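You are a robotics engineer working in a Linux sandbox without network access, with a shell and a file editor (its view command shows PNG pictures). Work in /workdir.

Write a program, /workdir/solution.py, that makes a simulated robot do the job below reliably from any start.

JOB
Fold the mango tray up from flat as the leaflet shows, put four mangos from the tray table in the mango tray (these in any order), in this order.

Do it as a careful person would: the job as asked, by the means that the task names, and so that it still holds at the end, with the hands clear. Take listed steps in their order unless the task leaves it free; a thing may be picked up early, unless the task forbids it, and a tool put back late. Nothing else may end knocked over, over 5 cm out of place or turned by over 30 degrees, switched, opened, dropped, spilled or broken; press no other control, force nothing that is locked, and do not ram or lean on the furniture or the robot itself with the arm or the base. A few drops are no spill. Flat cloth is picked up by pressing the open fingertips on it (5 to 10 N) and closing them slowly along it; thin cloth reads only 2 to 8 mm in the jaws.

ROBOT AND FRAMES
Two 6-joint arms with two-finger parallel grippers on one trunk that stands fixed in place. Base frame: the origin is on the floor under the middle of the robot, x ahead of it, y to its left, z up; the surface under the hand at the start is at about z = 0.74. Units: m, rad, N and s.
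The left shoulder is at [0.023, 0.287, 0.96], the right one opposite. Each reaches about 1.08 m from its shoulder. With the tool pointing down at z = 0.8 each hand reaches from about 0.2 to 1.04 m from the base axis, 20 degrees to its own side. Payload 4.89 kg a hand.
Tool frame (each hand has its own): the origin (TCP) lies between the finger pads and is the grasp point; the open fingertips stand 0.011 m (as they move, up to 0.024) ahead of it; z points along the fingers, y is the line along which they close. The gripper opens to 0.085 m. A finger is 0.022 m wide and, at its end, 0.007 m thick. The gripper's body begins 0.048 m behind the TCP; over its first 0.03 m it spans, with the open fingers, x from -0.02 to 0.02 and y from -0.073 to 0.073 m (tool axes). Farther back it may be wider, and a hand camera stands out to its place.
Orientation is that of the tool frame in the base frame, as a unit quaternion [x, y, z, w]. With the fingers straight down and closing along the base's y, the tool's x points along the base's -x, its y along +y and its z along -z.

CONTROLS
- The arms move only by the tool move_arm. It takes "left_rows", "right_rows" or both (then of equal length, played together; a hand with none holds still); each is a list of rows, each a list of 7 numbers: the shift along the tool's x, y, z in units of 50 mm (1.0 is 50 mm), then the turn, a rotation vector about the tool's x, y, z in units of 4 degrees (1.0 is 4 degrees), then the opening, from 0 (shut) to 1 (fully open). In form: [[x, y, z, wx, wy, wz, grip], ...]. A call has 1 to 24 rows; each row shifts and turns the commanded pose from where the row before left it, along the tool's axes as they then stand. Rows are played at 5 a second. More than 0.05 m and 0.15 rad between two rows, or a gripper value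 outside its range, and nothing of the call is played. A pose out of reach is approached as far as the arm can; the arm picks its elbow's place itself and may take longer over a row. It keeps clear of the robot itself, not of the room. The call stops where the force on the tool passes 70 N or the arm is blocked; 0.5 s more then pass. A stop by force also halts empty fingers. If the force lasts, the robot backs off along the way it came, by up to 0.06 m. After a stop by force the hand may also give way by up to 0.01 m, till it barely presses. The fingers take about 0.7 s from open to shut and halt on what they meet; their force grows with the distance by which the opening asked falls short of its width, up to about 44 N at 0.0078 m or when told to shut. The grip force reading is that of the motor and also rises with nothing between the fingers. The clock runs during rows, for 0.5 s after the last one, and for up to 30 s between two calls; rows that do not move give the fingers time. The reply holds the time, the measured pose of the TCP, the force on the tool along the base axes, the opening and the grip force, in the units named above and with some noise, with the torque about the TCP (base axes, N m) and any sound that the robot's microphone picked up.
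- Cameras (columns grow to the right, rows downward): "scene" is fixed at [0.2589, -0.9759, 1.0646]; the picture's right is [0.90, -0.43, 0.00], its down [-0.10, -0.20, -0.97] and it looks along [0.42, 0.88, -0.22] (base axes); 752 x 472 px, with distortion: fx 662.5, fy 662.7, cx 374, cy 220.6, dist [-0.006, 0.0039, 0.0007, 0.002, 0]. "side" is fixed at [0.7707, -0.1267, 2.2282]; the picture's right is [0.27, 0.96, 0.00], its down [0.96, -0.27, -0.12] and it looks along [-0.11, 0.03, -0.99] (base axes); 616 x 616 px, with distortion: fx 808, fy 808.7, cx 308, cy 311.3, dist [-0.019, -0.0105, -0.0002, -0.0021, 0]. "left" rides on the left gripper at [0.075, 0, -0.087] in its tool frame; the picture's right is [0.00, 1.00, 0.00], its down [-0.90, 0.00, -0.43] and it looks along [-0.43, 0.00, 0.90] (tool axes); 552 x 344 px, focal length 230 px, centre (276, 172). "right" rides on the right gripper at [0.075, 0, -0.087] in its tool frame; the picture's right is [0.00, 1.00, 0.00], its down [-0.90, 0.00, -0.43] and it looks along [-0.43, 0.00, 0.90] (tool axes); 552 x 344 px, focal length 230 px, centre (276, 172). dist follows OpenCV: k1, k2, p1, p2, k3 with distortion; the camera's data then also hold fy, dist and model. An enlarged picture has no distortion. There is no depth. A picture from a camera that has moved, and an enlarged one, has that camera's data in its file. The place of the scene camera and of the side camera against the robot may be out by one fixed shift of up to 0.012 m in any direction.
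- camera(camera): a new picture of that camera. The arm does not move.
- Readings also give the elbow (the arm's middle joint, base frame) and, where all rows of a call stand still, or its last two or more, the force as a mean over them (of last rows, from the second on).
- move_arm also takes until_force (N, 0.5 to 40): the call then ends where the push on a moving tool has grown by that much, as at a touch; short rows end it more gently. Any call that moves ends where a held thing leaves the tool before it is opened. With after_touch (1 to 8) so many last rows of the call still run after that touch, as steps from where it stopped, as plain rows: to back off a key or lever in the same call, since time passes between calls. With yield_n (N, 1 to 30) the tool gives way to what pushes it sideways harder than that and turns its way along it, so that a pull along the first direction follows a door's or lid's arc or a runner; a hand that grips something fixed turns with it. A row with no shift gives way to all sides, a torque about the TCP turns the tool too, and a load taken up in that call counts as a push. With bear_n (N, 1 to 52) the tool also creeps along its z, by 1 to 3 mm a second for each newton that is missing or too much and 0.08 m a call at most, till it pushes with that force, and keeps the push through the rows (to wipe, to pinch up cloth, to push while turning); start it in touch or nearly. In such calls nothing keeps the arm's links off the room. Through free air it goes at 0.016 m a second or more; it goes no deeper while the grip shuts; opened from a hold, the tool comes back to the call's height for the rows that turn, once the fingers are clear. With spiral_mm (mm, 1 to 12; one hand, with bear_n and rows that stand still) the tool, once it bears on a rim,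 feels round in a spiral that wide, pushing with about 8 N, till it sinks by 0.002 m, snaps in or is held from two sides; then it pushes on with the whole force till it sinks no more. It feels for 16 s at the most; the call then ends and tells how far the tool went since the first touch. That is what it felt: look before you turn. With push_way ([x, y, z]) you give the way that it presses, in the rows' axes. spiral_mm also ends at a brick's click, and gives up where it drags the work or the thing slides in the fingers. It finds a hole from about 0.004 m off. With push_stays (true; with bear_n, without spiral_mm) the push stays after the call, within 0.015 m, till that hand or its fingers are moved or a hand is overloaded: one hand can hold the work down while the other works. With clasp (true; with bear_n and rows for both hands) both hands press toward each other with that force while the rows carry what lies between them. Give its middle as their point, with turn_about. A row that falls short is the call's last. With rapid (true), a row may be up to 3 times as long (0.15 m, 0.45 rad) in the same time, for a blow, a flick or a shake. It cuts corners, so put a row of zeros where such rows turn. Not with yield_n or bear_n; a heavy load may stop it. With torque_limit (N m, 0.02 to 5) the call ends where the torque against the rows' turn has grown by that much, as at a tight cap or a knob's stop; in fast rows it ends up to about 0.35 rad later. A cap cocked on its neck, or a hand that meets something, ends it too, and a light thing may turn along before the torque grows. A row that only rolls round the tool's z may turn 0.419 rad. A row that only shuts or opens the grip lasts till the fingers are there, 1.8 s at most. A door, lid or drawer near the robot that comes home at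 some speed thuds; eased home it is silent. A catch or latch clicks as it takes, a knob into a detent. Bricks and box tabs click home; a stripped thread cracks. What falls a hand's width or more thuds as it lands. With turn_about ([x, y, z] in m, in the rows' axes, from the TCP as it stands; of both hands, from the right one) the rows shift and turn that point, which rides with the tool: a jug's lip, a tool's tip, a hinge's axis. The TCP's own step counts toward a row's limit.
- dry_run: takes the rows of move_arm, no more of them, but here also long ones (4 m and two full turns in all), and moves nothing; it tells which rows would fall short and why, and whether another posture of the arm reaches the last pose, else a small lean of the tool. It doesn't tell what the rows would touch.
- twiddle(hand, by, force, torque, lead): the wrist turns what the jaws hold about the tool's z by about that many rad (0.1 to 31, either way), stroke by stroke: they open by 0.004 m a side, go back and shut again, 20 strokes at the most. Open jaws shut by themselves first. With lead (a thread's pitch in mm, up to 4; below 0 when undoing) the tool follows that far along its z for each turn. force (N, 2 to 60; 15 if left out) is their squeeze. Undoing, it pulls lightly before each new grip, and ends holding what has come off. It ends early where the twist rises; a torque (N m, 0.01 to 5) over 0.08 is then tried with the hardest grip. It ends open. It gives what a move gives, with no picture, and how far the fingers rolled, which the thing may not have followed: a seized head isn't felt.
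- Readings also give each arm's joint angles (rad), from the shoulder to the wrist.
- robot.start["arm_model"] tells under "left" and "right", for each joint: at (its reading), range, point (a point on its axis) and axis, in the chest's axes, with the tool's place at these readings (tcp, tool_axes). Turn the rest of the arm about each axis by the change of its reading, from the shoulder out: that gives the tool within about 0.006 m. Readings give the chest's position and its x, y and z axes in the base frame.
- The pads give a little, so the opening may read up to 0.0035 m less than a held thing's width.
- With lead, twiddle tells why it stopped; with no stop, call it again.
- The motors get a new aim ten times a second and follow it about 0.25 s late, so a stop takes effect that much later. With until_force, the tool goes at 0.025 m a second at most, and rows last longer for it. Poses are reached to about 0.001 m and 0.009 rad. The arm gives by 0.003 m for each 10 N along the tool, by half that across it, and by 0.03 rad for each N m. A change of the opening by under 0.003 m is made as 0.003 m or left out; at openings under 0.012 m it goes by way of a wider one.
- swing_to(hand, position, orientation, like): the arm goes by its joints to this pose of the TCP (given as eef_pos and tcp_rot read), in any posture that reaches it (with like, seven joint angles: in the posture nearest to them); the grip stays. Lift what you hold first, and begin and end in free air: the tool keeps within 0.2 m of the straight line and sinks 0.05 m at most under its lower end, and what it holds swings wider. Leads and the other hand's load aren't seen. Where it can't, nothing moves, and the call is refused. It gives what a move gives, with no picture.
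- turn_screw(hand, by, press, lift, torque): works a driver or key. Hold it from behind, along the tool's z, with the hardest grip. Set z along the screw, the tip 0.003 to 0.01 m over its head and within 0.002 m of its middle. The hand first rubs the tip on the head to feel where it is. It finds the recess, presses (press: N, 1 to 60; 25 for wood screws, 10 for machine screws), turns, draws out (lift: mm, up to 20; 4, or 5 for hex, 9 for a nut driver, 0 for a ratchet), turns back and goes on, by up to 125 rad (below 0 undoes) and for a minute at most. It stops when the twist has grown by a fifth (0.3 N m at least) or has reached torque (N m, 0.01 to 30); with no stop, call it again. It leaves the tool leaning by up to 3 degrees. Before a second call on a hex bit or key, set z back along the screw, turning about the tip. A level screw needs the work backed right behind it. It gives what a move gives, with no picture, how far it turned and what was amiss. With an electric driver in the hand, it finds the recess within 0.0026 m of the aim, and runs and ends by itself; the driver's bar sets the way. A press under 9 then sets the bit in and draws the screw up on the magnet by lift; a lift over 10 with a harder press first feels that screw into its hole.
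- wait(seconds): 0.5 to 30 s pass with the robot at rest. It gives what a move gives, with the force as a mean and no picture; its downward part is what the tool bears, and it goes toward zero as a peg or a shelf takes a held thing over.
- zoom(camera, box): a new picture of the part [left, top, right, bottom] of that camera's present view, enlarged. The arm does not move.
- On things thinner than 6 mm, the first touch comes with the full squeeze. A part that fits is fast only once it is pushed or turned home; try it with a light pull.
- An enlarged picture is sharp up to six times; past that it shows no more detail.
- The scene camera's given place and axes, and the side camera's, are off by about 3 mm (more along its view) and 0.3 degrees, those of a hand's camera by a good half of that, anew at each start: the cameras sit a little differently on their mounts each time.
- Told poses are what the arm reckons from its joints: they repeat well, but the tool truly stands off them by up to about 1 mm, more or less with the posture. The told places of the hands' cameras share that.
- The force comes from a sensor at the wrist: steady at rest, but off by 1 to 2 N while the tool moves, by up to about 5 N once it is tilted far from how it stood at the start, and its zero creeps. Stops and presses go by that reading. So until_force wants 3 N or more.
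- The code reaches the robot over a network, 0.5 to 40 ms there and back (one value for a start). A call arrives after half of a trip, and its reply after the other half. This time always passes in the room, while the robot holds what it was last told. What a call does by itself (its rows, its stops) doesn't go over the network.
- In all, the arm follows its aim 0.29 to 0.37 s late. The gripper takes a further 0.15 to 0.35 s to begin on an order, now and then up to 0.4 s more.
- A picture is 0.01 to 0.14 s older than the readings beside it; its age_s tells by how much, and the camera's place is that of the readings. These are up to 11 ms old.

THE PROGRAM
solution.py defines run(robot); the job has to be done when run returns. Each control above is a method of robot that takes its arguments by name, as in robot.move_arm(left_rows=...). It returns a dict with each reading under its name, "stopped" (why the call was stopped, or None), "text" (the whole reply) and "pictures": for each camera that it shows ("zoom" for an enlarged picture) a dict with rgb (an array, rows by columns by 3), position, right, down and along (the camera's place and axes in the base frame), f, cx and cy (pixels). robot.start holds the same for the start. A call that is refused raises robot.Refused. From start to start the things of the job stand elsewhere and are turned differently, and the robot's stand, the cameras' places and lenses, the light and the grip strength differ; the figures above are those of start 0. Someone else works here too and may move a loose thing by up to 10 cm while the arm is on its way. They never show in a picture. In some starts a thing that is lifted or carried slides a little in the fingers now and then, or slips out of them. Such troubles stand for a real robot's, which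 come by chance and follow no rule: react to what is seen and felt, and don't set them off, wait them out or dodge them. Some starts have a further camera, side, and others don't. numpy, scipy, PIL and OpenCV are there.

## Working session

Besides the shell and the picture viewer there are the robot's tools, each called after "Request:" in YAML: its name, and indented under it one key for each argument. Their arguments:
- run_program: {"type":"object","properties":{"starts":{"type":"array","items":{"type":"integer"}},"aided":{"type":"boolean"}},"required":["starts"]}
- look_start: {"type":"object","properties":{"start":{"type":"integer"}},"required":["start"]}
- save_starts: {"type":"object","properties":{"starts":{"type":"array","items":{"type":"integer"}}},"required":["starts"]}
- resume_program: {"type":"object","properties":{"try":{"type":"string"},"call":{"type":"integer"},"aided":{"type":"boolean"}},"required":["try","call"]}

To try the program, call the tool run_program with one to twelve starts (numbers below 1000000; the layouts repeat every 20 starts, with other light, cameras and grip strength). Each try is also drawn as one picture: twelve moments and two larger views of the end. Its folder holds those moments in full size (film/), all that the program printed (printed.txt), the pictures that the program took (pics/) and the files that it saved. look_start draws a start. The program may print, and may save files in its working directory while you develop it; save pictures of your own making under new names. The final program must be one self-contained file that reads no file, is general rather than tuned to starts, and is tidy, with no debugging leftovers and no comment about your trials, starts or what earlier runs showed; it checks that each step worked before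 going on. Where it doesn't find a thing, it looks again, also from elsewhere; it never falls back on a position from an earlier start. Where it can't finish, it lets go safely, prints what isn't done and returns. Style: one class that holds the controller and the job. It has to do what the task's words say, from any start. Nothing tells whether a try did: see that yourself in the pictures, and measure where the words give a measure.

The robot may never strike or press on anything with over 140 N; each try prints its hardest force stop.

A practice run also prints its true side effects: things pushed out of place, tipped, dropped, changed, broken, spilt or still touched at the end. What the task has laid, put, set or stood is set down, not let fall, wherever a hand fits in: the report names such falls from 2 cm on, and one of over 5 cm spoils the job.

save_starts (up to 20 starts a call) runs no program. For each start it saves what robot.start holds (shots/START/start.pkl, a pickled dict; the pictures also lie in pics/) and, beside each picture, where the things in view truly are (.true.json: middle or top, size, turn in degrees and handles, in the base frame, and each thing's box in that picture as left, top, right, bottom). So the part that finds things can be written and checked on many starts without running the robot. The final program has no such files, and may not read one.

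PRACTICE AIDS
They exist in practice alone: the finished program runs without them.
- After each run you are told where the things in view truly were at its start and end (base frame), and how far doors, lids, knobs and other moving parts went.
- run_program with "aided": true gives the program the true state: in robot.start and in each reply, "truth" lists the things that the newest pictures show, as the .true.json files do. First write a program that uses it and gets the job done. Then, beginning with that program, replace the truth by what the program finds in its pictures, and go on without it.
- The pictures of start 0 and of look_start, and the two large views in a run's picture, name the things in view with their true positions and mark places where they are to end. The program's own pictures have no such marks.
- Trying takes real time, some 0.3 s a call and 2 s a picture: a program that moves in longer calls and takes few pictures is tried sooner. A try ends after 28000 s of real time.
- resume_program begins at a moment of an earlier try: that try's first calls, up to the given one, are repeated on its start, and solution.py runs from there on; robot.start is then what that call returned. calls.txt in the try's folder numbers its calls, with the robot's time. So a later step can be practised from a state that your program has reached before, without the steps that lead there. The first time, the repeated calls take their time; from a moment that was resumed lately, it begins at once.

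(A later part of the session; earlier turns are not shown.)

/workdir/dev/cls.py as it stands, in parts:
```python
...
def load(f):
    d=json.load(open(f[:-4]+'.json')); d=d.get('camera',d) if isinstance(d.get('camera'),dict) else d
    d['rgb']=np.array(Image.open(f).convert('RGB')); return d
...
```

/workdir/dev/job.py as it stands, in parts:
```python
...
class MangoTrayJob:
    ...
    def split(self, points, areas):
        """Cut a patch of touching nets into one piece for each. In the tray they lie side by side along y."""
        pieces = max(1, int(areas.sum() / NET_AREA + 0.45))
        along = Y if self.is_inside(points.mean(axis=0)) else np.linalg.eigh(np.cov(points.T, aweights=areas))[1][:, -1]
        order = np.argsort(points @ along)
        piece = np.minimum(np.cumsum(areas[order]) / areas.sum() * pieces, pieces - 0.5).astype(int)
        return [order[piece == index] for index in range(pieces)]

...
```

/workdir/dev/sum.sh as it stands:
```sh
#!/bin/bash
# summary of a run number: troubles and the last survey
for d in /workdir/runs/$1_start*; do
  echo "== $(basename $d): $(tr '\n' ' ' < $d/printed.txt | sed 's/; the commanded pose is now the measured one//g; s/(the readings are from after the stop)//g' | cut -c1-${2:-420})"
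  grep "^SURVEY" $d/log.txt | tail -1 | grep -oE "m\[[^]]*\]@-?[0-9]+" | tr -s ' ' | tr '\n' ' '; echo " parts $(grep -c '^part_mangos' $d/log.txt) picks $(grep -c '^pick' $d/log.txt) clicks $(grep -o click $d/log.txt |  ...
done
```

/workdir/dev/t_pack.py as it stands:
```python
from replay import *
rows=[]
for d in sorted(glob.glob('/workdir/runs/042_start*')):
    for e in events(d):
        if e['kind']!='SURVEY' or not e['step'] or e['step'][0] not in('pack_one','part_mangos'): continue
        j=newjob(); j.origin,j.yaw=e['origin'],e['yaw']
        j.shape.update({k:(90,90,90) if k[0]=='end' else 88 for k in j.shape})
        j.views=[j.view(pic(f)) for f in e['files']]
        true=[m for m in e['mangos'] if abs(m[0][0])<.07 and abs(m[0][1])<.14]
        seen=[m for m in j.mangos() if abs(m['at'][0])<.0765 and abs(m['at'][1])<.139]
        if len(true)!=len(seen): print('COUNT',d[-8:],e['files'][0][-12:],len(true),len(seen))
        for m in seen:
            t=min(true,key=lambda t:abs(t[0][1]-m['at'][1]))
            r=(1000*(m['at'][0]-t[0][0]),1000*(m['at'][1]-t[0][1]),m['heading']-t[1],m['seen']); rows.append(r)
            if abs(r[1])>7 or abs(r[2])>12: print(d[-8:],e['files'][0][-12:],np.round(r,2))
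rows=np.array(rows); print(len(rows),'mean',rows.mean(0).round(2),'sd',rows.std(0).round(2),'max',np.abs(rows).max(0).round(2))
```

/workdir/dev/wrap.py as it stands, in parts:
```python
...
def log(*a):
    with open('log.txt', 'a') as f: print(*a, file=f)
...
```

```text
truly, at the end (base frame, m): mango tray middle [0.524, -0.059, 0.741], turned -68.0 degrees; mango middle [0.483, 0.042, 0.769], turned 25.0 degrees; mango tray inside top [0.528, -0.057, 0.743], turned -68.0 degrees; mango middle [0.561, -0.164, 0.768], turned 24.0 degrees; mango middle [0.538, -0.108, 0.769], turned 20.0 degrees; mango middle [0.51, -0.033, 0.768], turned 20.0 degrees; mango tray left wall top middle [0.469, 0.076, 0.811], turned to 88.6 degrees (shut 90.0, open 0.0); mango tray right wall top middle [0.578, -0.193, 0.811], turned to 88.8 degrees (shut 90.0, open 0.0); mango tray left inner wall middle [0.471, 0.072, 0.777], turned to 90.8 degrees (shut 90.0, open 0.0); mango tray left outer wall middle [0.468, 0.079, 0.776], turned to 89.6 degrees (shut 90.0, open 0.0); mango tray left back ear middle [0.508, 0.092, 0.775], turned to 89.6 degrees (shut 90.0, open 0.0); mango tray right front ear middle [0.54, -0.209, 0.775], turned to 89.6 degrees (shut 90.0, open 0.0); mango tray left front ear middle [0.431, 0.06, 0.775], turned to 89.6 degrees (shut 90.0, open 0.0); mango tray right inner wall middle [0.577, -0.19, 0.777], turned to 90.6 degrees (shut 90.0, open 0.0); mango tray right outer wall middle [0.58, -0.196, 0.776], turned to 89.6 degrees (shut 90.0, open 0.0); mango tray front wall middle [0.453, -0.087, 0.776], turned to 89.3 degrees (shut 90.0, open 0.0)
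truly, parts that move: mango tray right inner wall turns from 90 (shut) to 0 (open) degrees: -0 at the start, -0.1 to 138.3 on the way, 90.6 at the end; mango tray right front ear turns from 90 (shut) to 0 (open) degrees: 0 at the start, -77.6 to 90 on the way, 89.6 at the end; mango tray right wall top turns from 90 (shut) to 0 (open) degrees: -0 at the start, -0.2 to 90.3 on the way, 88.8 at the end; mango tray right outer wall turns from 90 (shut) to 0 (open) degrees: 0 at the start, -0.6 to 90.4 on the way, 89.6 at the end; mango tray left back ear turns from 90 (shut) to 0 (open) degrees: -0 at the start, -78.8 to 90 on the way, 89.6 at the end; mango tray right back ear turns from 90 (shut) to 0 (open) degrees: 0 at the start, -78.8 to 90 on the way, 89.6 at the end; mango tray left outer wall turns from 90 (shut) to 0 (open) degrees: 0 at the start, 0 to 90.4 on the way, 89.6 at the end; mango tray left wall top turns from 90 (shut) to 0 (open) degrees: 0 at the start, -0.3 to 90.1 on the way, 88.6 at the end
The tray is folded and holds four mangos.
t=462 real 851

start 1017: the program ran to its end; ended at 414 s after 258 calls; force stops 0; side effects: none; picture: runs/043_start1017/film.png
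truly, at the start (base frame, m): mango tray middle [0.738, -0.074, 0.741], turned 81.0 degrees; mango middle [0.646, -0.464, 0.765], turned 42.0 degrees; mango tray inside top [0.734, -0.074, 0.743], turned 81.0 degrees; mango middle [0.652, 0.293, 0.765], turned 0.0 degrees; mango middle [0.922, 0.196, 0.765], turned 31.0 degrees; mango middle [0.836, -0.448, 0.765], turned -12.0 degrees; mango tray right back ear middle [0.657, 0.12, 0.741], turned to 0.0 degrees (shut 90.0, open 0.0); mango tray right wall top middle [0.772, 0.144, 0.741], turned to 0.0 degrees (shut 90.0, open 0.0); mango tray right outer wall middle [0.766, 0.107, 0.741], turned to 0.0 degrees (shut 90.0, open 0.0); mango tray right inner wall middle [0.778, 0.181, 0.741], turned to 0.0 degrees (shut 90.0, open 0.0); mango tray left back ear middle [0.602, -0.235, 0.741], turned to 0.0 degrees (shut 90.0, open 0.0); mango tray back wall middle [0.628, -0.057, 0.741], turned to 0.0 degrees (shut 90.0, open 0.0); mango tray left inner wall middle [0.698, -0.329, 0.741], turned to 0.0 degrees (shut 90.0, open 0.0); mango tray left wall top middle [0.704, -0.293, 0.741], turned to 0.0 degrees (shut 90.0, open 0.0); mango tray left outer wall middle [0.71, -0.255, 0.741], turned to 0.0 degrees (shut 90.0, open 0.0); mango tray right front ear middle [0.874, 0.087, 0.741], turned to 0.0 degrees (shut 90.0, open 0.0)
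truly, at the end (base frame, m): mango tray middle [0.741, -0.076, 0.741], turned 81.0 degrees; mango middle [0.753, 0.033, 0.768], turned -7.0 degrees; mango tray inside top [0.737, -0.076, 0.743], turned 81.0 degrees; mango middle [0.721, -0.184, 0.769], turned -9.0 degrees; mango middle [0.746, -0.027, 0.769], turned -6.0 degrees; mango middle [0.73, -0.107, 0.768], turned -7.0 degrees; mango tray left wall top middle [0.719, -0.22, 0.811], turned to 85.9 degrees (shut 90.0, open 0.0); mango tray right wall top middle [0.763, 0.067, 0.811], turned to 87.7 degrees (shut 90.0, open 0.0); mango tray left inner wall middle [0.719, -0.216, 0.777], turned to 93.5 degrees (shut 90.0, open 0.0); mango tray left outer wall middle [0.718, -0.223, 0.776], turned to 89.6 degrees (shut 90.0, open 0.0); mango tray right back ear middle [0.722, 0.074, 0.775], turned to 89.6 degrees (shut 90.0, open 0.0); mango tray left back ear middle [0.677, -0.213, 0.775], turned to 89.6 degrees (shut 90.0, open 0.0); mango tray right inner wall middle [0.763, 0.063, 0.777], turned to 91.7 degrees (shut 90.0, open 0.0); mango tray right outer wall middle [0.764, 0.071, 0.776], turned to 89.6 degrees (shut 90.0, open 0.0); mango tray left front ear middle [0.76, -0.226, 0.775], turned to 89.6 degrees (shut 90.0, open 0.0); mango tray right front ear middle [0.805, 0.061, 0.775], turned to 89.6 degrees (shut 90.0, open 0.0)
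truly, parts that move: mango tray right back ear turns from 90 (shut) to 0 (open) degrees: 0 at the start, -78.8 to 90.3 on the way, 89.6 at the end; mango tray right wall top turns from 90 (shut) to 0 (open) degrees: 0 at the start, -0.2 to 89.2 on the way, 87.7 at the end; mango tray right outer wall turns from 90 (shut) to 0 (open) degrees: 0 at the start, 0 to 90.4 on the way, 89.6 at the end; mango tray right inner wall turns from 90 (shut) to 0 (open) degrees: 0 at the start, 0 to 129.5 on the way, 91.7 at the end; mango tray left back ear turns from 90 (shut) to 0 (open) degrees: 0 at the start, -78.8 to 90.1 on the way, 89.6 at the end; mango tray back wall turns from 90 (shut) to 0 (open) degrees: 0 at the start, 0 to 162 on the way, 89.3 at the end; mango tray left inner wall turns from 90 (shut) to 0 (open) degrees: 0 at the start, 0 to 138.5 on the way, 93.5 at the end; mango tray left wall top turns from 90 (shut) to 0 (open) degrees: 0 at the start, -0.4 to 88.4 on the way, 85.9 at the end
The tray is folded and holds four mangos.
t=414 real 802

start 1018: the program ran to its end; ended at 473 s after 295 calls; force stops 0; side effects: none; picture: runs/043_start1018/film.png
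truly, at the start (base frame, m): mango tray middle [0.691, -0.128, 0.741], turned -95.0 degrees; mango middle [0.775, -0.417, 0.765], turned -10.0 degrees; mango tray inside top [0.695, -0.128, 0.743], turned -95.0 degrees; mango middle [0.792, 0.225, 0.765], turned -31.0 degrees; mango middle [0.589, 0.375, 0.765], turned -39.0 degrees; mango middle [0.566, -0.382, 0.765], turned 27.0 degrees; mango tray right front ear middle [0.566, -0.297, 0.741], turned to 0.0 degrees (shut 90.0, open 0.0); mango tray right outer wall middle [0.675, -0.31, 0.741], turned to 0.0 degrees (shut 90.0, open 0.0); mango tray right wall top middle [0.671, -0.348, 0.741], turned to 0.0 degrees (shut 90.0, open 0.0); mango tray right inner wall middle [0.668, -0.385, 0.741], turned to 0.0 degrees (shut 90.0, open 0.0); mango tray right back ear middle [0.784, -0.316, 0.741], turned to 0.0 degrees (shut 90.0, open 0.0); mango tray front wall middle [0.58, -0.118, 0.741], turned to 0.0 degrees (shut 90.0, open 0.0); mango tray left inner wall middle [0.714, 0.13, 0.741], turned to 0.0 degrees (shut 90.0, open 0.0); mango tray left front ear middle [0.598, 0.061, 0.741], turned to 0.0 degrees (shut 90.0, open 0.0); mango tray back wall middle [0.802, -0.137, 0.741], turned to 0.0 degrees (shut 90.0, open 0.0); mango tray left wall top middle [0.71, 0.092, 0.741], turned to 0.0 degrees (shut 90.0, open 0.0)
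truly, at the end (base frame, m): mango tray middle [0.696, -0.127, 0.741], turned -95.0 degrees; mango middle [0.685, -0.176, 0.769], turned -6.0 degrees; mango tray inside top [0.7, -0.127, 0.743], turned -95.0 degrees; mango middle [0.685, -0.237, 0.768], turned -4.0 degrees; mango middle [0.701, -0.018, 0.769], turned -3.0 degrees; mango middle [0.696, -0.098, 0.768], turned -4.0 degrees; mango tray right wall top middle [0.684, -0.271, 0.811], turned to 88.8 degrees (shut 90.0, open 0.0); mango tray left wall top middle [0.707, 0.018, 0.811], turned to 89.2 degrees (shut 90.0, open 0.0); mango tray right inner wall middle [0.685, -0.268, 0.777], turned to 90.6 degrees (shut 90.0, open 0.0); mango tray right front ear middle [0.643, -0.268, 0.775], turned to 89.6 degrees (shut 90.0, open 0.0); mango tray right outer wall middle [0.684, -0.275, 0.776], turned to 89.6 degrees (shut 90.0, open 0.0); mango tray left front ear middle [0.665, 0.021, 0.775], turned to 89.6 degrees (shut 90.0, open 0.0); mango tray left inner wall middle [0.707, 0.014, 0.777], turned to 90.2 degrees (shut 90.0, open 0.0); mango tray left outer wall middle [0.707, 0.021, 0.776], turned to 89.6 degrees (shut 90.0, open 0.0); mango tray right back ear middle [0.726, -0.275, 0.775], turned to 89.6 degrees (shut 90.0, open 0.0); mango tray left back ear middle [0.749, 0.015, 0.775], turned to 89.6 degrees (shut 90.0, open 0.0)
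truly, parts that move: mango tray right front ear turns from 90 (shut) to 0 (open) degrees: 0 at the start, -76.2 to 90.1 on the way, 89.6 at the end; mango tray right outer wall turns from 90 (shut) to 0 (open) degrees: 0 at the start, -0.5 to 90.5 on the way, 89.6 at the end; mango tray right wall top turns from 90 (shut) to 0 (open) degrees: 0 at the start, -0.3 to 89.9 on the way, 88.8 at the end; mango tray right inner wall turns from 90 (shut) to 0 (open) degrees: 0 at the start, 0 to 138.6 on the way, 90.6 at the end; mango tray right back ear turns from 90 (shut) to 0 (open) degrees: 0 at the start, -78.1 to 90.1 on the way, 89.6 at the end; mango tray front wall turns from 90 (shut) to 0 (open) degrees: 0 at the start, 0 to 161.2 on the way, 89.3 at the end; mango tray left inner wall turns from 90 (shut) to 0 (open) degrees: 0 at the start, 0 to 125 on the way, 90.2 at the end; mango tray left front ear turns from 90 (shut) to 0 (open) degrees: 0 at the start, -76.2 to 90 on the way, 89.6 at the end
The tray is folded and holds four mangos.
t=472 real 881

start 1030: the program ran to its end; ended at 437 s after 273 calls; force stops 0; side effects: none; picture: runs/043_start1030/film.png
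truly, at the start (base frame, m): mango tray middle [0.569, -0.137, 0.741], turned 100.0 degrees; mango middle [0.611, -0.489, 0.765], turned -31.0 degrees; mango tray inside top [0.565, -0.138, 0.743], turned 100.0 degrees; mango middle [0.754, 0.158, 0.765], turned 22.0 degrees; mango middle [0.438, -0.476, 0.765], turned 1.0 degrees; mango middle [0.437, 0.297, 0.765], turned -17.0 degrees; mango tray right front ear middle [0.647, 0.059, 0.741], turned to 0.0 degrees (shut 90.0, open 0.0); mango tray right inner wall middle [0.526, 0.118, 0.741], turned to 0.0 degrees (shut 90.0, open 0.0); mango tray right wall top middle [0.532, 0.081, 0.741], turned to 0.0 degrees (shut 90.0, open 0.0); mango tray right outer wall middle [0.538, 0.044, 0.741], turned to 0.0 degrees (shut 90.0, open 0.0); mango tray left back ear middle [0.491, -0.333, 0.741], turned to 0.0 degrees (shut 90.0, open 0.0); mango tray left inner wall middle [0.612, -0.391, 0.741], turned to 0.0 degrees (shut 90.0, open 0.0); mango tray left wall top middle [0.606, -0.355, 0.741], turned to 0.0 degrees (shut 90.0, open 0.0); mango tray left outer wall middle [0.599, -0.317, 0.741], turned to 0.0 degrees (shut 90.0, open 0.0); mango tray right back ear middle [0.431, 0.022, 0.741], turned to 0.0 degrees (shut 90.0, open 0.0); mango tray left front ear middle [0.707, -0.296, 0.741], turned to 0.0 degrees (shut 90.0, open 0.0)
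truly, at the end (base frame, m): mango tray middle [0.573, -0.137, 0.741], turned 100.0 degrees; mango middle [0.581, -0.187, 0.769], turned 9.0 degrees; mango tray inside top [0.569, -0.138, 0.743], turned 100.0 degrees; mango middle [0.548, -0.031, 0.769], turned 11.0 degrees; mango middle [0.589, -0.247, 0.769], turned 10.0 degrees; mango middle [0.566, -0.109, 0.768], turned 12.0 degrees; mango tray right wall top middle [0.547, 0.006, 0.811], turned to 86.7 degrees (shut 90.0, open 0.0); mango tray left wall top middle [0.598, -0.28, 0.811], turned to 88.9 degrees (shut 90.0, open 0.0); mango tray right inner wall middle [0.548, 0.002, 0.777], turned to 92.7 degrees (shut 90.0, open 0.0); mango tray right outer wall middle [0.547, 0.009, 0.776], turned to 89.6 degrees (shut 90.0, open 0.0); mango tray right back ear middle [0.506, -0.002, 0.775], turned to 89.6 degrees (shut 90.0, open 0.0); mango tray left back ear middle [0.557, -0.287, 0.775], turned to 89.6 degrees (shut 90.0, open 0.0); mango tray right front ear middle [0.588, 0.013, 0.775], turned to 89.6 degrees (shut 90.0, open 0.0); mango tray left inner wall middle [0.598, -0.276, 0.777], turned to 90.5 degrees (shut 90.0, open 0.0); mango tray left outer wall middle [0.599, -0.283, 0.776], turned to 89.6 degrees (shut 90.0, open 0.0); mango tray left front ear middle [0.64, -0.273, 0.775], turned to 89.6 degrees (shut 90.0, open 0.0)
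truly, parts that move: mango tray right front ear turns from 90 (shut) to 0 (open) degrees: 0 at the start, -78.3 to 90.1 on the way, 89.6 at the end; mango tray right inner wall turns from 90 (shut) to 0 (open) degrees: 0 at the start, 0 to 124.7 on the way, 92.7 at the end; mango tray right wall top turns from 90 (shut) to 0 (open) degrees: 0 at the start, -0.4 to 88.4 on the way, 86.7 at the end; mango tray right outer wall turns from 90 (shut) to 0 (open) degrees: 0 at the start, 0 to 90.4 on the way, 89.6 at the end; mango tray left back ear turns from 90 (shut) to 0 (open) degrees: 0 at the start, -76.6 to 90.1 on the way, 89.6 at the end; mango tray left inner wall turns from 90 (shut) to 0 (open) degrees: 0 at the start, -0.1 to 138.2 on the way, 90.5 at the end; mango tray left wall top turns from 90 (shut) to 0 (open) degrees: 0 at the start, -0.4 to 90 on the way, 88.9 at the end; mango tray left outer wall turns from 90 (shut) to 0 (open) degrees: 0 at the start, -0.5 to 90.4 on the way, 89.6 at the end
The tray is folded and holds four mangos.
t=437 real 823

start 1034: the program ran to its end; ended at 428 s after 277 calls; force stops 0; side effects: none; picture: runs/043_start1034/film.png
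truly, at the start (base frame, m): mango tray middle [0.6, 0.027, 0.741], turned -84.0 degrees; mango middle [0.454, 0.426, 0.765], turned 23.0 degrees; mango tray inside top [0.604, 0.028, 0.743], turned -84.0 degrees; mango middle [0.601, -0.351, 0.765], turned 23.0 degrees; mango middle [0.447, -0.307, 0.765], turned -4.0 degrees; mango middle [0.697, 0.3, 0.765], turned -10.0 degrees; mango tray left wall top middle [0.578, 0.247, 0.741], turned to 0.0 degrees (shut 90.0, open 0.0); mango tray left outer wall middle [0.581, 0.209, 0.741], turned to 0.0 degrees (shut 90.0, open 0.0); mango tray left inner wall middle [0.574, 0.284, 0.741], turned to 0.0 degrees (shut 90.0, open 0.0); mango tray right inner wall middle [0.625, -0.23, 0.741], turned to 0.0 degrees (shut 90.0, open 0.0); mango tray left back ear middle [0.691, 0.217, 0.741], turned to 0.0 degrees (shut 90.0, open 0.0); mango tray right wall top middle [0.622, -0.192, 0.741], turned to 0.0 degrees (shut 90.0, open 0.0); mango tray left front ear middle [0.473, 0.195, 0.741], turned to 0.0 degrees (shut 90.0, open 0.0); mango tray right outer wall middle [0.618, -0.155, 0.741], turned to 0.0 degrees (shut 90.0, open 0.0); mango tray right front ear middle [0.508, -0.163, 0.741], turned to 0.0 degrees (shut 90.0, open 0.0); mango tray right back ear middle [0.727, -0.141, 0.741], turned to 0.0 degrees (shut 90.0, open 0.0)
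truly, at the end (base frame, m): mango tray middle [0.606, 0.033, 0.741], turned -85.0 degrees; mango middle [0.59, 0.14, 0.769], turned 6.0 degrees; mango tray inside top [0.61, 0.033, 0.743], turned -85.0 degrees; mango middle [0.607, -0.078, 0.768], turned 6.0 degrees; mango middle [0.608, -0.017, 0.769], turned 4.0 degrees; mango middle [0.598, 0.064, 0.768], turned 7.0 degrees; mango tray left wall top middle [0.593, 0.177, 0.811], turned to 89.2 degrees (shut 90.0, open 0.0); mango tray right wall top middle [0.62, -0.112, 0.81], turned to 90.8 degrees (shut 90.0, open 0.0); mango tray left inner wall middle [0.593, 0.173, 0.777], turned to 90.2 degrees (shut 90.0, open 0.0); mango tray left front ear middle [0.551, 0.173, 0.775], turned to 89.6 degrees (shut 90.0, open 0.0); mango tray left outer wall middle [0.592, 0.181, 0.776], turned to 89.6 degrees (shut 90.0, open 0.0); mango tray right front ear middle [0.578, -0.116, 0.775], turned to 89.6 degrees (shut 90.0, open 0.0); mango tray right inner wall middle [0.62, -0.108, 0.776], turned to 88.6 degrees (shut 90.0, open 0.0); mango tray right outer wall middle [0.62, -0.115, 0.776], turned to 89.6 degrees (shut 90.0, open 0.0); mango tray left back ear middle [0.634, 0.181, 0.775], turned to 89.6 degrees (shut 90.0, open 0.0); mango tray right back ear middle [0.662, -0.108, 0.775], turned to 89.6 degrees (shut 90.0, open 0.0)
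truly, parts that move: mango tray left wall top turns from 90 (shut) to 0 (open) degrees: 0 at the start, -0.4 to 91.6 on the way, 89.2 at the end; mango tray left outer wall turns from 90 (shut) to 0 (open) degrees: 0 at the start, 0 to 90.4 on the way, 89.6 at the end; mango tray left inner wall turns from 90 (shut) to 0 (open) degrees: 0 at the start, 0 to 122.7 on the way, 90.2 at the end; mango tray right inner wall turns from 90 (shut) to 0 (open) degrees: 0 at the start, 0 to 137.8 on the way, 88.6 at the end; mango tray left back ear turns from 90 (shut) to 0 (open) degrees: 0 at the start, -39.1 to 90 on the way, 89.6 at the end; mango tray right wall top turns from 90 (shut) to 0 (open) degrees: 0 at the start, -0.3 to 91.9 on the way, 90.8 at the end; mango tray left front ear turns from 90 (shut) to 0 (open) degrees: 0 at the start, -75.1 to 90 on the way, 89.6 at the end; mango tray right outer wall turns from 90 (shut) to 0 (open) degrees: 0 at the start, -0.3 to 90.4 on the way, 89.6 at the end
The tray is folded and holds four mangos.
t=428 real 849

start 1048: the program ran to its end; ended at 437 s after 271 calls; force stops 0; side effects: none; picture: runs/043_start1048/film.png
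truly, at the start (base frame, m): mango tray middle [0.675, -0.115, 0.741], turned 87.0 degrees; mango middle [0.873, -0.498, 0.765], turned -7.0 degrees; mango tray inside top [0.671, -0.115, 0.743], turned 87.0 degrees; mango middle [0.649, 0.292, 0.765], turned 5.0 degrees; mango middle [0.597, -0.426, 0.765], turned 26.0 degrees; mango middle [0.799, 0.321, 0.765], turned -32.0 degrees; mango tray left back ear middle [0.557, -0.289, 0.742], turned to 0.1 degrees (shut 90.0, open 0.0); mango tray left inner wall middle [0.663, -0.373, 0.742], turned to 0.0 degrees (shut 90.0, open 0.0); mango tray left wall top middle [0.665, -0.335, 0.742], turned to 0.0 degrees (shut 90.0, open 0.0); mango tray left outer wall middle [0.667, -0.298, 0.742], turned to 0.0 degrees (shut 90.0, open 0.0); mango tray left front ear middle [0.776, -0.299, 0.741], turned to 0.0 degrees (shut 90.0, open 0.0); mango tray right back ear middle [0.574, 0.07, 0.742], turned to 0.0 degrees (shut 90.0, open 0.0); mango tray right inner wall middle [0.687, 0.143, 0.742], turned to 0.0 degrees (shut 90.0, open 0.0); mango tray right wall top middle [0.685, 0.106, 0.742], turned to 0.0 degrees (shut 90.0, open 0.0); mango tray back wall middle [0.564, -0.11, 0.741], turned to 0.0 degrees (shut 90.0, open 0.0); mango tray right outer wall middle [0.683, 0.068, 0.742], turned to 0.0 degrees (shut 90.0, open 0.0)
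truly, at the end (base frame, m): mango tray middle [0.681, -0.114, 0.741], turned 87.0 degrees; mango middle [0.672, -0.223, 0.769], turned -2.0 degrees; mango tray inside top [0.677, -0.113, 0.743], turned 87.0 degrees; mango middle [0.682, -0.005, 0.769], turned 1.0 degrees; mango middle [0.676, -0.163, 0.769], turned -5.0 degrees; mango middle [0.678, -0.082, 0.768], turned -5.0 degrees; mango tray left wall top middle [0.674, -0.259, 0.811], turned to 87.8 degrees (shut 90.0, open 0.0); mango tray right wall top middle [0.687, 0.031, 0.811], turned to 86.8 degrees (shut 90.0, open 0.0); mango tray left inner wall middle [0.675, -0.255, 0.777], turned to 91.6 degrees (shut 90.0, open 0.0); mango tray left back ear middle [0.632, -0.257, 0.775], turned to 89.6 degrees (shut 90.0, open 0.0); mango tray left outer wall middle [0.674, -0.262, 0.776], turned to 89.6 degrees (shut 90.0, open 0.0); mango tray right back ear middle [0.645, 0.033, 0.775], turned to 89.6 degrees (shut 90.0, open 0.0); mango tray right inner wall middle [0.687, 0.028, 0.777], turned to 92.6 degrees (shut 90.0, open 0.0); mango tray right outer wall middle [0.687, 0.035, 0.776], turned to 89.6 degrees (shut 90.0, open 0.0); mango tray left front ear middle [0.716, -0.26, 0.775], turned to 89.6 degrees (shut 90.0, open 0.0); mango tray right front ear middle [0.729, 0.03, 0.775], turned to 89.6 degrees (shut 90.0, open 0.0)
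truly, parts that move: mango tray left back ear turns from 90 (shut) to 0 (open) degrees: 0.1 at the start, -74.8 to 90.1 on the way, 89.6 at the end; mango tray left inner wall turns from 90 (shut) to 0 (open) degrees: 0 at the start, 0 to 138.4 on the way, 91.6 at the end; mango tray left wall top turns from 90 (shut) to 0 (open) degrees: 0 at the start, -0.3 to 89.3 on the way, 87.8 at the end; mango tray left outer wall turns from 90 (shut) to 0 (open) degrees: 0 at the start, 0 to 90.4 on the way, 89.6 at the end; mango tray left front ear turns from 90 (shut) to 0 (open) degrees: 0 at the start, -78.5 to 90.1 on the way, 89.6 at the end; mango tray right back ear turns from 90 (shut) to 0 (open) degrees: 0 at the start, -74.8 to 90.8 on the way, 89.6 at the end; mango tray right inner wall turns from 90 (shut) to 0 (open) degrees: 0 at the start, 0 to 122.8 on the way, 92.6 at the end; mango tray right wall top turns from 90 (shut) to 0 (open) degrees: 0 at the start, -0.6 to 89.4 on the way, 86.8 at the end
The tray is folded and holds four mangos.
t=437 real 822

start 1066: the program ran to its end; ended at 447 s after 275 calls; force stops 0; side effects: none; picture: runs/043_start1066/film.png
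truly, at the start (base frame, m): mango tray middle [0.634, 0.116, 0.741], turned 103.0 degrees; mango middle [0.88, 0.356, 0.765], turned -12.0 degrees; mango tray inside top [0.63, 0.115, 0.743], turned 103.0 degrees; mango middle [0.722, -0.289, 0.765], turned -10.0 degrees; mango middle [0.593, 0.468, 0.765], turned 21.0 degrees; mango middle [0.554, -0.312, 0.765], turned 47.0 degrees; mango tray right wall top middle [0.586, 0.331, 0.741], turned to 0.0 degrees (shut 90.0, open 0.0); mango tray right inner wall middle [0.578, 0.368, 0.741], turned to 0.0 degrees (shut 90.0, open 0.0); mango tray right outer wall middle [0.594, 0.295, 0.741], turned to 0.0 degrees (shut 90.0, open 0.0); mango tray left back ear middle [0.566, -0.083, 0.741], turned to 0.0 degrees (shut 90.0, open 0.0); mango tray right back ear middle [0.488, 0.268, 0.741], turned to 0.0 degrees (shut 90.0, open 0.0); mango tray right front ear middle [0.702, 0.315, 0.741], turned to 0.0 degrees (shut 90.0, open 0.0); mango tray left wall top middle [0.682, -0.1, 0.741], turned to 0.0 degrees (shut 90.0, open 0.0); mango tray left outer wall middle [0.674, -0.063, 0.741], turned to 0.0 degrees (shut 90.0, open 0.0); mango tray left inner wall middle [0.69, -0.136, 0.741], turned to 0.0 degrees (shut 90.0, open 0.0); mango tray back wall middle [0.525, 0.092, 0.741], turned to 0.0 degrees (shut 90.0, open 0.0)
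truly, at the end (base frame, m): mango tray middle [0.634, 0.12, 0.741], turned 104.0 degrees; mango middle [0.626, 0.17, 0.769], turned 10.0 degrees; mango tray inside top [0.63, 0.119, 0.743], turned 104.0 degrees; mango middle [0.606, 0.223, 0.769], turned 23.0 degrees; mango middle [0.66, 0.013, 0.769], turned 16.0 degrees; mango middle [0.636, 0.088, 0.768], turned 15.0 degrees; mango tray right wall top middle [0.6, 0.261, 0.811], turned to 90.1 degrees (shut 90.0, open 0.0); mango tray left wall top middle [0.668, -0.021, 0.811], turned to 89.6 degrees (shut 90.0, open 0.0); mango tray right inner wall middle [0.601, 0.258, 0.776], turned to 89.3 degrees (shut 90.0, open 0.0); mango tray right outer wall middle [0.599, 0.265, 0.776], turned to 89.6 degrees (shut 90.0, open 0.0); mango tray right back ear middle [0.559, 0.251, 0.775], turned to 89.6 degrees (shut 90.0, open 0.0); mango tray left back ear middle [0.627, -0.031, 0.775], turned to 89.6 degrees (shut 90.0, open 0.0); mango tray right front ear middle [0.641, 0.271, 0.775], turned to 89.6 degrees (shut 90.0, open 0.0); mango tray left inner wall middle [0.667, -0.017, 0.777], turned to 89.8 degrees (shut 90.0, open 0.0); mango tray left outer wall middle [0.669, -0.024, 0.776], turned to 89.6 degrees (shut 90.0, open 0.0); mango tray back wall middle [0.559, 0.102, 0.776], turned to 89.3 degrees (shut 90.0, open 0.0)
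truly, parts that move: mango tray right wall top turns from 90 (shut) to 0 (open) degrees: 0 at the start, -0.4 to 91.7 on the way, 90.1 at the end; mango tray right inner wall turns from 90 (shut) to 0 (open) degrees: 0 at the start, 0 to 125.1 on the way, 89.3 at the end; mango tray right outer wall turns from 90 (shut) to 0 (open) degrees: 0 at the start, 0 to 90.4 on the way, 89.6 at the end; mango tray left back ear turns from 90 (shut) to 0 (open) degrees: 0 at the start, -76 to 90.1 on the way, 89.6 at the end; mango tray right back ear turns from 90 (shut) to 0 (open) degrees: 0 at the start, -76 to 90 on the way, 89.6 at the end; mango tray right front ear turns from 90 (shut) to 0 (open) degrees: 0 at the start, -78.3 to 90 on the way, 89.6 at the end; mango tray left wall top turns from 90 (shut) to 0 (open) degrees: 0 at the start, -0.4 to 91.3 on the way, 89.6 at the end; mango tray left outer wall turns from 90 (shut) to 0 (open) degrees: 0 at the start, -0.3 to 90.4 on the way, 89.6 at the end
The tray is folded and holds four mangos.
t=447 real 860
```

```bash
cd /workdir && cp dev/job.py dev/job_v4.py
dev/sum.sh 043 60 | paste - - | cut -c1-130; for s in 1000 1002; do grep -B9 -A1 "^!!" runs/043_start$s/log.txt | cut -c1-200; done; python3 - <<'E'
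import glob,re,numpy as np
for d in sorted(glob.glob('/workdir/runs/043_start*')):
    prev=None; picks=0
    for l in open(d+'/log.txt'):
        if l.startswith('pick') or l.startswith('part_m'): picks+=1
        m=re.match(r'SURVEY.* o\[\s*(\S+)\s+(\S+)\s*\]/(\S+)',l)
        if m: o=np.array([float(m[1]),float(m[2])]); yaw=np.radians(float(m[3])); tag=l[:20]
        if l.startswith('   mangos'):
            R=np.array([[np.cos(yaw),-np.sin(yaw)],[np.sin(yaw),np.cos(yaw)]])
            ms=[o+R@np.array(list(map(float,x.split()[:2]))) for x in re.findall(r'\[([^\]]*)\]',l)]
            if prev is not None:
                moved=[p for p in ms if min(np.linalg.norm(p-q) for q in prev[0])>22]
                if len(moved)>picks or len(ms)!=4: print(d[-9:],tag,'moved',np.round(moved).tolist(),len(ms), 'picks',picks)
                if np.linalg.norm(o-prev[1])>12: print(d[-9:],tag,'tray',np.round(o-prev[1]))
            prev=(ms,o); picks=0
E
```

```text
== 043_start1000: Folding the left end wall: stopped in row 2 (right hand): th	 parts 1 picks 4 clicks 4
== 043_start1002: Folding the front wall: the wall was not under the finger. T	 parts 1 picks 7 clicks 4
== 043_start1005: The tray is folded and holds four mangos. t=434 real 825 	 parts 1 picks 4 clicks 4
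== 043_start1011: The tray is folded and holds four mangos. t=452 real 847 	 parts 1 picks 5 clicks 4
== 043_start1013: The tray is folded and holds four mangos. t=420 real 852 	 parts 1 picks 4 clicks 4
== 043_start1015: The tray is folded and holds four mangos. t=462 real 851 	 parts 1 picks 6 clicks 4
== 043_start1017: The tray is folded and holds four mangos. t=414 real 802 	 parts 1 picks 4 clicks 4
== 043_start1018: The tray is folded and holds four mangos. t=472 real 881 	 parts 1 picks 6 clicks 4
== 043_start1030: The tray is folded and holds four mangos. t=437 real 823 	 parts 1 picks 5 clicks 4
== 043_start1034: The tray is folded and holds four mangos. t=428 real 849 	 parts 1 picks 5 clicks 4
== 043_start1048: The tray is folded and holds four mangos. t=437 real 822 	 parts 1 picks 5 clicks 4
== 043_start1066: The tray is folded and holds four mangos. t=447 real 860 	 parts 1 picks 5 clicks 4
  #93 t160 move_ n3 L[  0 309   4] F[0 1 0] g0.0/21 R[  1 -45   9] F[0 0 0] g0.0/19 
  #94 t162 move_ n4 L[  0 309   0] F[ 1 -1  1] g0.0/21 R[  0 -45   3] F[-5 -1 22] g0.0/16 
  #95 t163 move_ n2 l[ -1 309   0] F[0 1 2] g0.0/21 R[  0 -45   3] F[-8 -5 34] g0.0/16 
  #96 t163 move_ n1 l[ -1 308   0] F[0 0 2] g0.0/21 R[  0 -45   3] F[-8 -5 33] g0.0/15 
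  #97 t164 move_ n1 l[ -1 308   0] F[0 0 2] g0.0/21 R[  0 -45   3] F[-9 -1 36] g0.0/16 
lift_edge #97 t164 left [0. 1. 0.] 0.2905 0.069 15 64
  #98 t166 move_ n4 L[ -1 302   0] F[0 9 3] g0.0/16 r[  1 -45   3] F[-9 -2 36] g0.0/16 
  #99 t166 move_ n1 L[ -1 302   1] F[ 0 16  3] g0.0/16 r[  1 -45   3] F[-9 -2 35] g0.0/16 
  #100 t167 move_ n18 L[ -1 300   0] F[-2  1  6] g0.0/21 r[  1 -48   4] F[-1 -1  5] g0.0/20 STOP stopped in row 2 (right hand): the force on the tool passed its limit at 70 N (the reading
!! lift_edge: stopped in row 2 (right hand): the force on the tool passed its limit at 70 N (the readings are from after the stop); the commanded pose is now the measured one
    
  #64 t100 move_ n1 l[-165  -15    0] F[1 0 2] g0.0/30 R[ 35 -24   3] F[ 6  0 36] g0.0/32 
lift_edge #64 t100 left [-1. -0. -0.] 0.14500000000000002 0.0685 22 76
  #65 t102 move_ n5 L[-157  -15    0] F[-11   1   4] g0.0/30 r[ 35 -24   3] F[ 6  0 36] g0.0/33 
  #66 t102 move_ n1 L[-157  -15    0] F[-20   1   6] g0.0/30 r[ 35 -24   3] F[ 7  1 35] g0.0/32 
  #67 t103 move_ n1 L[-157  -15    0] F[-20   1   4] g0.0/30 r[ 35 -24   3] F[ 7  1 35] g0.0/32 
  #68 t104 move_ n1 L[-157  -15    0] F[-21   2   2] g0.0/30 r[ 35 -24   3] F[ 7  0 36] g0.0/33 
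  #69 t110 move_ n21 L[-110  -15   91] F[ 0  0 -1] g0.0/30 r[ 38 -25   3] F[ 8 -1 36] g0.0/32 
  #70 t111 move_ n4 L[-159   60   14] F[0 1 0] g0.0/30 r[ 38 -25   3] F[ 8 -2 36] g0.0/32 
  #71 t115 move_ n17 L[-33  60  11] F[0 0 0] g0.0/30 r[ 37 -25   3] F[ 8 -3 35] g0.0/32 
!! raise_wall: the wall was not under the finger
    
start1000 SURVEY #153 t243 sta tray [  2. -12.]
start1000 SURVEY #190 t302 sta tray [-3. 13.]
start1002 SURVEY #186 t302 sta tray [  3. -14.]
start1002 SURVEY #241 t386 sta tray [ 2. 13.]
start1005 SURVEY #133 t230 sta tray [ 9. -9.]
start1011 SURVEY #142 t242 sta tray [ -1. -12.]
start1011 SURVEY #187 t316 sta tray [ 7. 12.]
start1013 SURVEY #168 t285 sta tray [ 9. 10.]
start1015 SURVEY #153 t261 sta tray [  4. -13.]
start1017 SURVEY #166 t284 sta tray [ 5. 12.]
start1018 SURVEY #164 t277 sta tray [  5. -11.]
start1030 SURVEY #146 t245 sta tray [  4. -12.]
start1034 SURVEY #144 t239 sta tray [  4. -12.]
start1034 SURVEY #185 t304 sta tray [ 6. 11.]
start1048 SURVEY #143 t244 sta tray [  2. -12.]
start1066 SURVEY #144 t248 sta tray [  7. -11.]
start1066 SURVEY #183 t314 sta tray [-4. 12.]
```

View /workdir/runs/043_start1017/film.png

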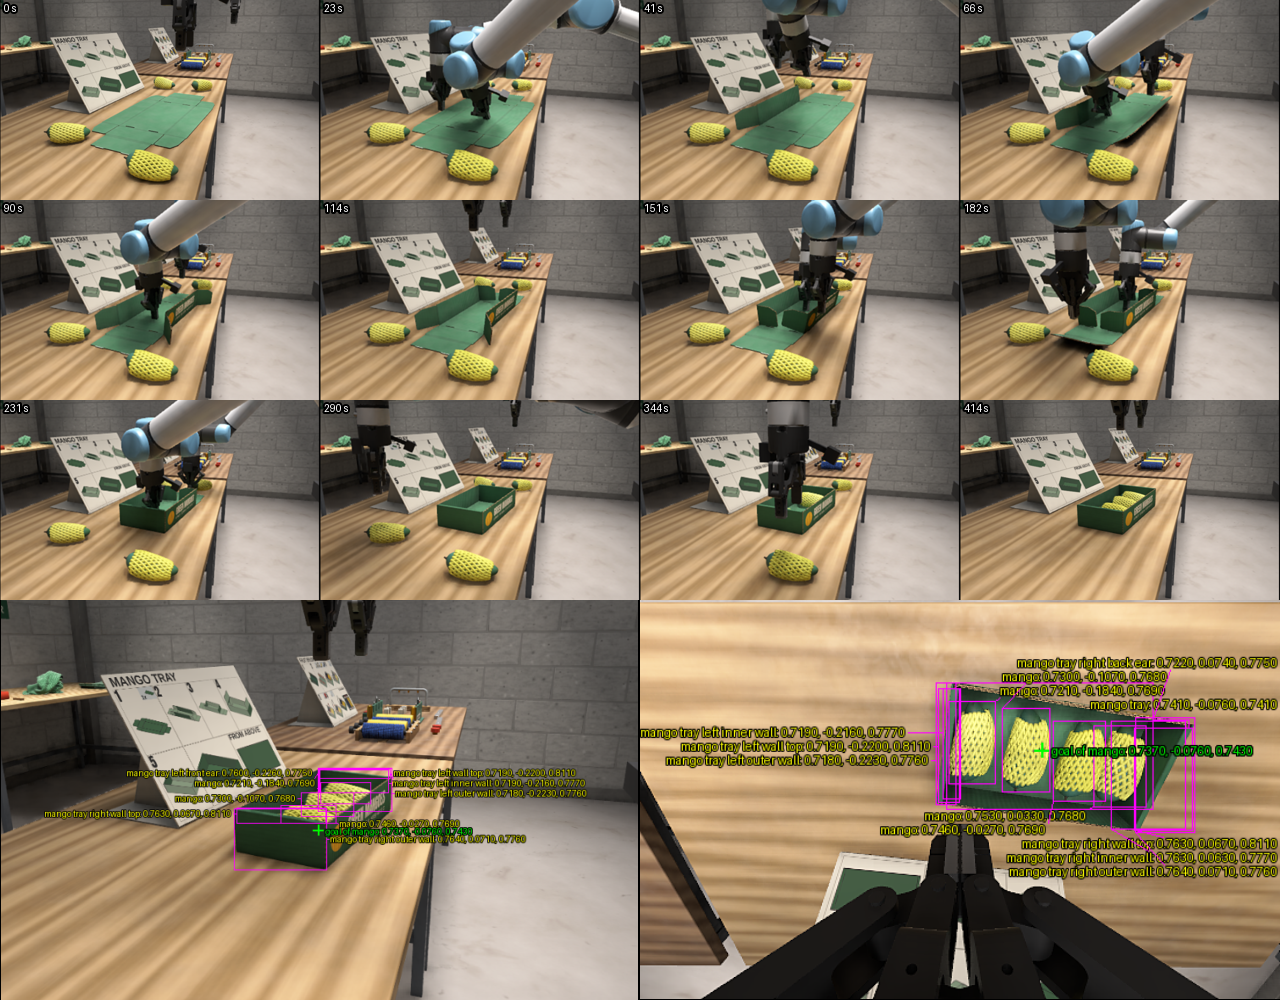

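```bash
cd /workdir && python3 - <<'E'
import glob,re,json,numpy as np
for d in sorted(glob.glob('/workdir/runs/04[23]_start*')):
    k=int(d.split('start')[1])%20
    th=[]
    for f in glob.glob(f'/workdir/shots/{k}/pics/*.true.json'): th+=json.load(open(f))['things']
    T=np.array([x['centre'][:2] for x in th if x['name']=='mango'])*1000; tr=np.array([x['centre'][:2] for x in th if x['name']=='mango tray'][0])*1000
    for l in open(d+'/log.txt'):
        m=re.match(r'\s+fit \w+ misfit \S+ origin \[\s*(\S+)\s+(\S+)\s+\S+\s*\] yaw (\S+)',l)
        if m: o=np.array([float(m[1]),float(m[2])]); yaw=np.radians(float(m[3]))
        if l.startswith('   mangos'):
            R=np.array([[np.cos(yaw),-np.sin(yaw)],[np.sin(yaw),np.cos(yaw)]])
            ms=[o+R@np.array(list(map(float,x.split()[:2]))) for x in re.findall(r'\[([^\]]*)\]',l)]
            print(d[-9:].strip('_'),int(np.linalg.norm(o-tr)),[int(np.linalg.norm(T-p,axis=1).min()) for p in ms],end=' | '); break
E
echo; echo "re-looks in pick:"; for d in runs/04[23]_start*; do awk -v d=$d '/^pick/{n=0;p=1} /^  look/{if(p)n++} /^carry|^put_back/{if(p&&n>1)print d,n; p=0}' $d/log.txt; done; grep -h -A12 "^carry" runs/043_start*/log.txt | grep -oE "[LR]\[[^]]*\] F\[[^]]*\] g5[0-9.]+/[0-9]+" | grep -oE "g.*" | sort | uniq -c | sort -k1 -n -r | head -30 | tr '\n' ' '
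```

```text
start107 1 [2, 5, 5, 4] | start128 1 [4, 2, 1, 7] | start149 1 [2, 3, 6, 5] | start170 0 [0, 1, 2, 10] | start192 1 [3, 2, 5, 6] | 2_start21 0 [0, 3, 4, 3] | start214 0 [5, 3, 2, 7] | start236 3 [1, 6, 4, 9] | start259 3 [0, 4, 6, 8] | 2_start43 0 [1, 2, 5, 16] | 2_start64 2 [3, 2, 1, 2] | 2_start86 1 [5, 1, 5, 9] | start1000 1 [8, 1, 6, 11] | start1002 1 [4, 1, 8, 7] | start1005 1 [1, 4, 2, 2] | start1011 1 [1, 7, 7, 4] | start1013 2 [5, 3, 8, 10] | start1015 1 [3, 9, 2, 10] | start1017 0 [2, 3, 6, 18] | start1018 1 [3, 6, 3, 4] | start1030 1 [4, 2, 1, 11] | start1034 0 [8, 4, 3, 6] | start1048 0 [3, 5, 5, 7] | start1066 1 [3, 2, 1, 1] | 
re-looks in pick:
     13 g54.4/10      12 g54.0/12       9 g53.9/13       9 g53.7/12       8 g53.6/14       7 g54.5/10       7 g54.0/13       7 g53.8/15       7 g53.7/14       6 g54.3/10       6 g53.9/12       5 g54.4/9       4 g54.5/11       4 g54.3/9       4 g54.0/14       4 g53.7/15       4 g53.6/15       4 g53.5/12       3 g54.0/15       3 g53.7/16       3 g53.5/13       3 g53.1/11       3 g53.0/13       3 g52.8/11       2 g54.9/12       2 g54.7/12       2 g54.5/9       2 g54.0/11       2 g53.8/14       2 g53.7/13 
```

```bash
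cd /workdir && sed -n 97,101p runs/043_start1000/calls.txt; grep -h "fit True" runs/043_start1000/log.txt | wc -l; grep -B14 "^lift_edge #97" runs/043_start1000/log.txt | grep fit; cat > solution.py <<'E'
import numpy as np
def run(robot):
    def show(tag, r): print(tag, round(r['t'],1), np.round(r['right_contact_force'],0), np.round(np.array(r['right_eef_pos'])*1000,1), np.round(r['right_moment'],2), r['right_finger_gap'], r['right_gripper_force'], np.round(r['right_joint angles'],3), (r['stopped'] or '')[:60])
    show('s', robot.start)
    for i in range(10):
        r = robot.move_arm(left_rows=[[0, 0, -0.002, 0, 0, 0, 0]] * 5)
        if i % 3 == 0 or r['stopped']: show(i, r)
        if r['stopped']: print(r['text'][:600]); break
E
```

```text
97 164.2 s move_arm
98 165.7 s move_arm
99 166.5 s move_arm
100 167.4 s move_arm
101 167.4 s camera
64
  fit True misfit 0.006 origin [588.4 -70.9 740. ] yaw 8.1
```

Request:
resume_program:
  try: "043_start1000"
  call: 99
  aided: true

```text
start 1000: the program ran to its end; ended at 183 s after 10 calls; force stops 0; side effects: shop tray is still touched; shop tray left inner is still touched; picture: runs/044_start1000/film.png
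truly, at the start (base frame, m): mango tray middle [0.588, -0.069, 0.741], turned -82.0 degrees; mango middle [0.523, -0.443, 0.765], turned -27.0 degrees; mango tray inside top [0.592, -0.069, 0.743], turned -82.0 degrees; mango middle [0.756, -0.453, 0.765], turned -27.0 degrees; mango middle [0.686, 0.275, 0.765], turned 43.0 degrees; mango middle [0.528, 0.361, 0.765], turned -14.0 degrees; mango tray right wall top middle [0.619, -0.288, 0.741], turned to 0.0 degrees (shut 90.0, open 0.0); mango tray right inner wall middle [0.625, -0.325, 0.741], turned to 0.0 degrees (shut 90.0, open 0.0); mango tray left inner wall middle [0.552, 0.186, 0.741], turned to 0.0 degrees (shut 90.0, open 0.0); mango tray left wall top middle [0.557, 0.149, 0.741], turned to 0.0 degrees (shut 90.0, open 0.0); mango tray right outer wall middle [0.614, -0.251, 0.741], turned to 0.0 degrees (shut 90.0, open 0.0); mango tray left outer wall middle [0.563, 0.112, 0.741], turned to 0.0 degrees (shut 90.0, open 0.0); mango tray right front ear middle [0.505, -0.263, 0.741], turned to 0.0 degrees (shut 90.0, open 0.0); mango tray left front ear middle [0.454, 0.093, 0.741], turned to 0.0 degrees (shut 90.0, open 0.0); mango tray left back ear middle [0.672, 0.124, 0.741], turned to 0.0 degrees (shut 90.0, open 0.0); mango tray right back ear middle [0.722, -0.232, 0.741], turned to 0.0 degrees (shut 90.0, open 0.0)
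truly, at the end (base frame, m): mango tray middle [0.591, -0.071, 0.741], turned -82.0 degrees; mango middle [0.523, -0.443, 0.765], turned -27.0 degrees; mango tray inside top [0.595, -0.07, 0.743], turned -82.0 degrees; mango middle [0.756, -0.453, 0.765], turned -27.0 degrees; mango middle [0.686, 0.275, 0.765], turned 43.0 degrees; mango middle [0.528, 0.361, 0.765], turned -14.0 degrees; mango tray left inner wall middle [0.553, 0.185, 0.744], turned to 1.3 degrees (shut 90.0, open 0.0); mango tray left wall top middle [0.559, 0.148, 0.742], turned to 1.3 degrees (shut 90.0, open 0.0); mango tray front wall middle [0.513, -0.082, 0.776], turned to 86.3 degrees (shut 90.0, open 0.0); mango tray back wall middle [0.67, -0.059, 0.776], turned to 84.8 degrees (shut 90.0, open 0.0); mango tray right front ear middle [0.569, -0.223, 0.777], turned to 85.9 degrees (shut 90.0, open 0.0); mango tray right back ear middle [0.656, -0.21, 0.778], turned to 86.5 degrees (shut 90.0, open 0.0); mango tray left outer wall middle [0.564, 0.11, 0.742], turned to 0.2 degrees (shut 90.0, open 0.0); mango tray right outer wall middle [0.617, -0.252, 0.741], turned to 0.0 degrees (shut 90.0, open 0.0); mango tray left front ear middle [0.526, 0.069, 0.777], turned to 85.1 degrees (shut 90.0, open 0.0); mango tray left back ear middle [0.614, 0.082, 0.778], turned to 84.3 degrees (shut 90.0, open 0.0)
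truly, parts that move: mango tray right wall top turns from 90 (shut) to 0 (open) degrees: 0 at the start, 0 to 0.1 on the way, 0.1 at the end; mango tray right inner wall turns from 90 (shut) to 0 (open) degrees: 0 at the start, 0 to 0 on the way, -0 at the end; mango tray left inner wall turns from 90 (shut) to 0 (open) degrees: 0 at the start, 0 to 1.3 on the way, 1.3 at the end; mango tray left wall top turns from 90 (shut) to 0 (open) degrees: 0 at the start, 0 to 1.3 on the way, 1.3 at the end; mango tray right outer wall turns from 90 (shut) to 0 (open) degrees: 0 at the start, 0 to 0.1 on the way, 0 at the end; mango tray left outer wall turns from 90 (shut) to 0 (open) degrees: 0 at the start, 0 to 0.3 on the way, 0.2 at the end; mango tray right front ear turns from 90 (shut) to 0 (open) degrees: 0 at the start, -78.8 to 86.1 on the way, 85.9 at the end; mango tray left front ear turns from 90 (shut) to 0 (open) degrees: 0 at the start, -78.8 to 85.3 on the way, 85.1 at the end
s 166.5 [-9. -3. 37.] [ 596.1 -119.7  766.6] [-0.02  0.25  0.03] 0.0 15.8 [0.218 0.606 0.    1.866 2.484 1.395 0.073] 
0 168.1 [-8. -3. 37.] [ 596.1 -119.8  766.6] [-0.06  0.24  0.04] 0.0 15.9 [0.218 0.606 0.    1.866 2.484 1.395 0.073] 
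3 172.9 [-8. -4. 37.] [ 596.3 -119.9  766.6] [-0.05  0.22  0.05] 0.0 15.6 [0.218 0.606 0.    1.866 2.484 1.395 0.073] 
6 177.7 [-8. -4. 37.] [ 596.5 -120.1  766.6] [-0.03  0.21  0.06] 0.0 16.3 [0.218 0.606 0.    1.864 2.484 1.395 0.073] 
9 182.6 [-8. -4. 37.] [ 596.6 -120.2  766.6] [-0.07  0.24  0.08] 0.0 16.3 [0.218 0.606 0.    1.864 2.485 1.395 0.073]
```

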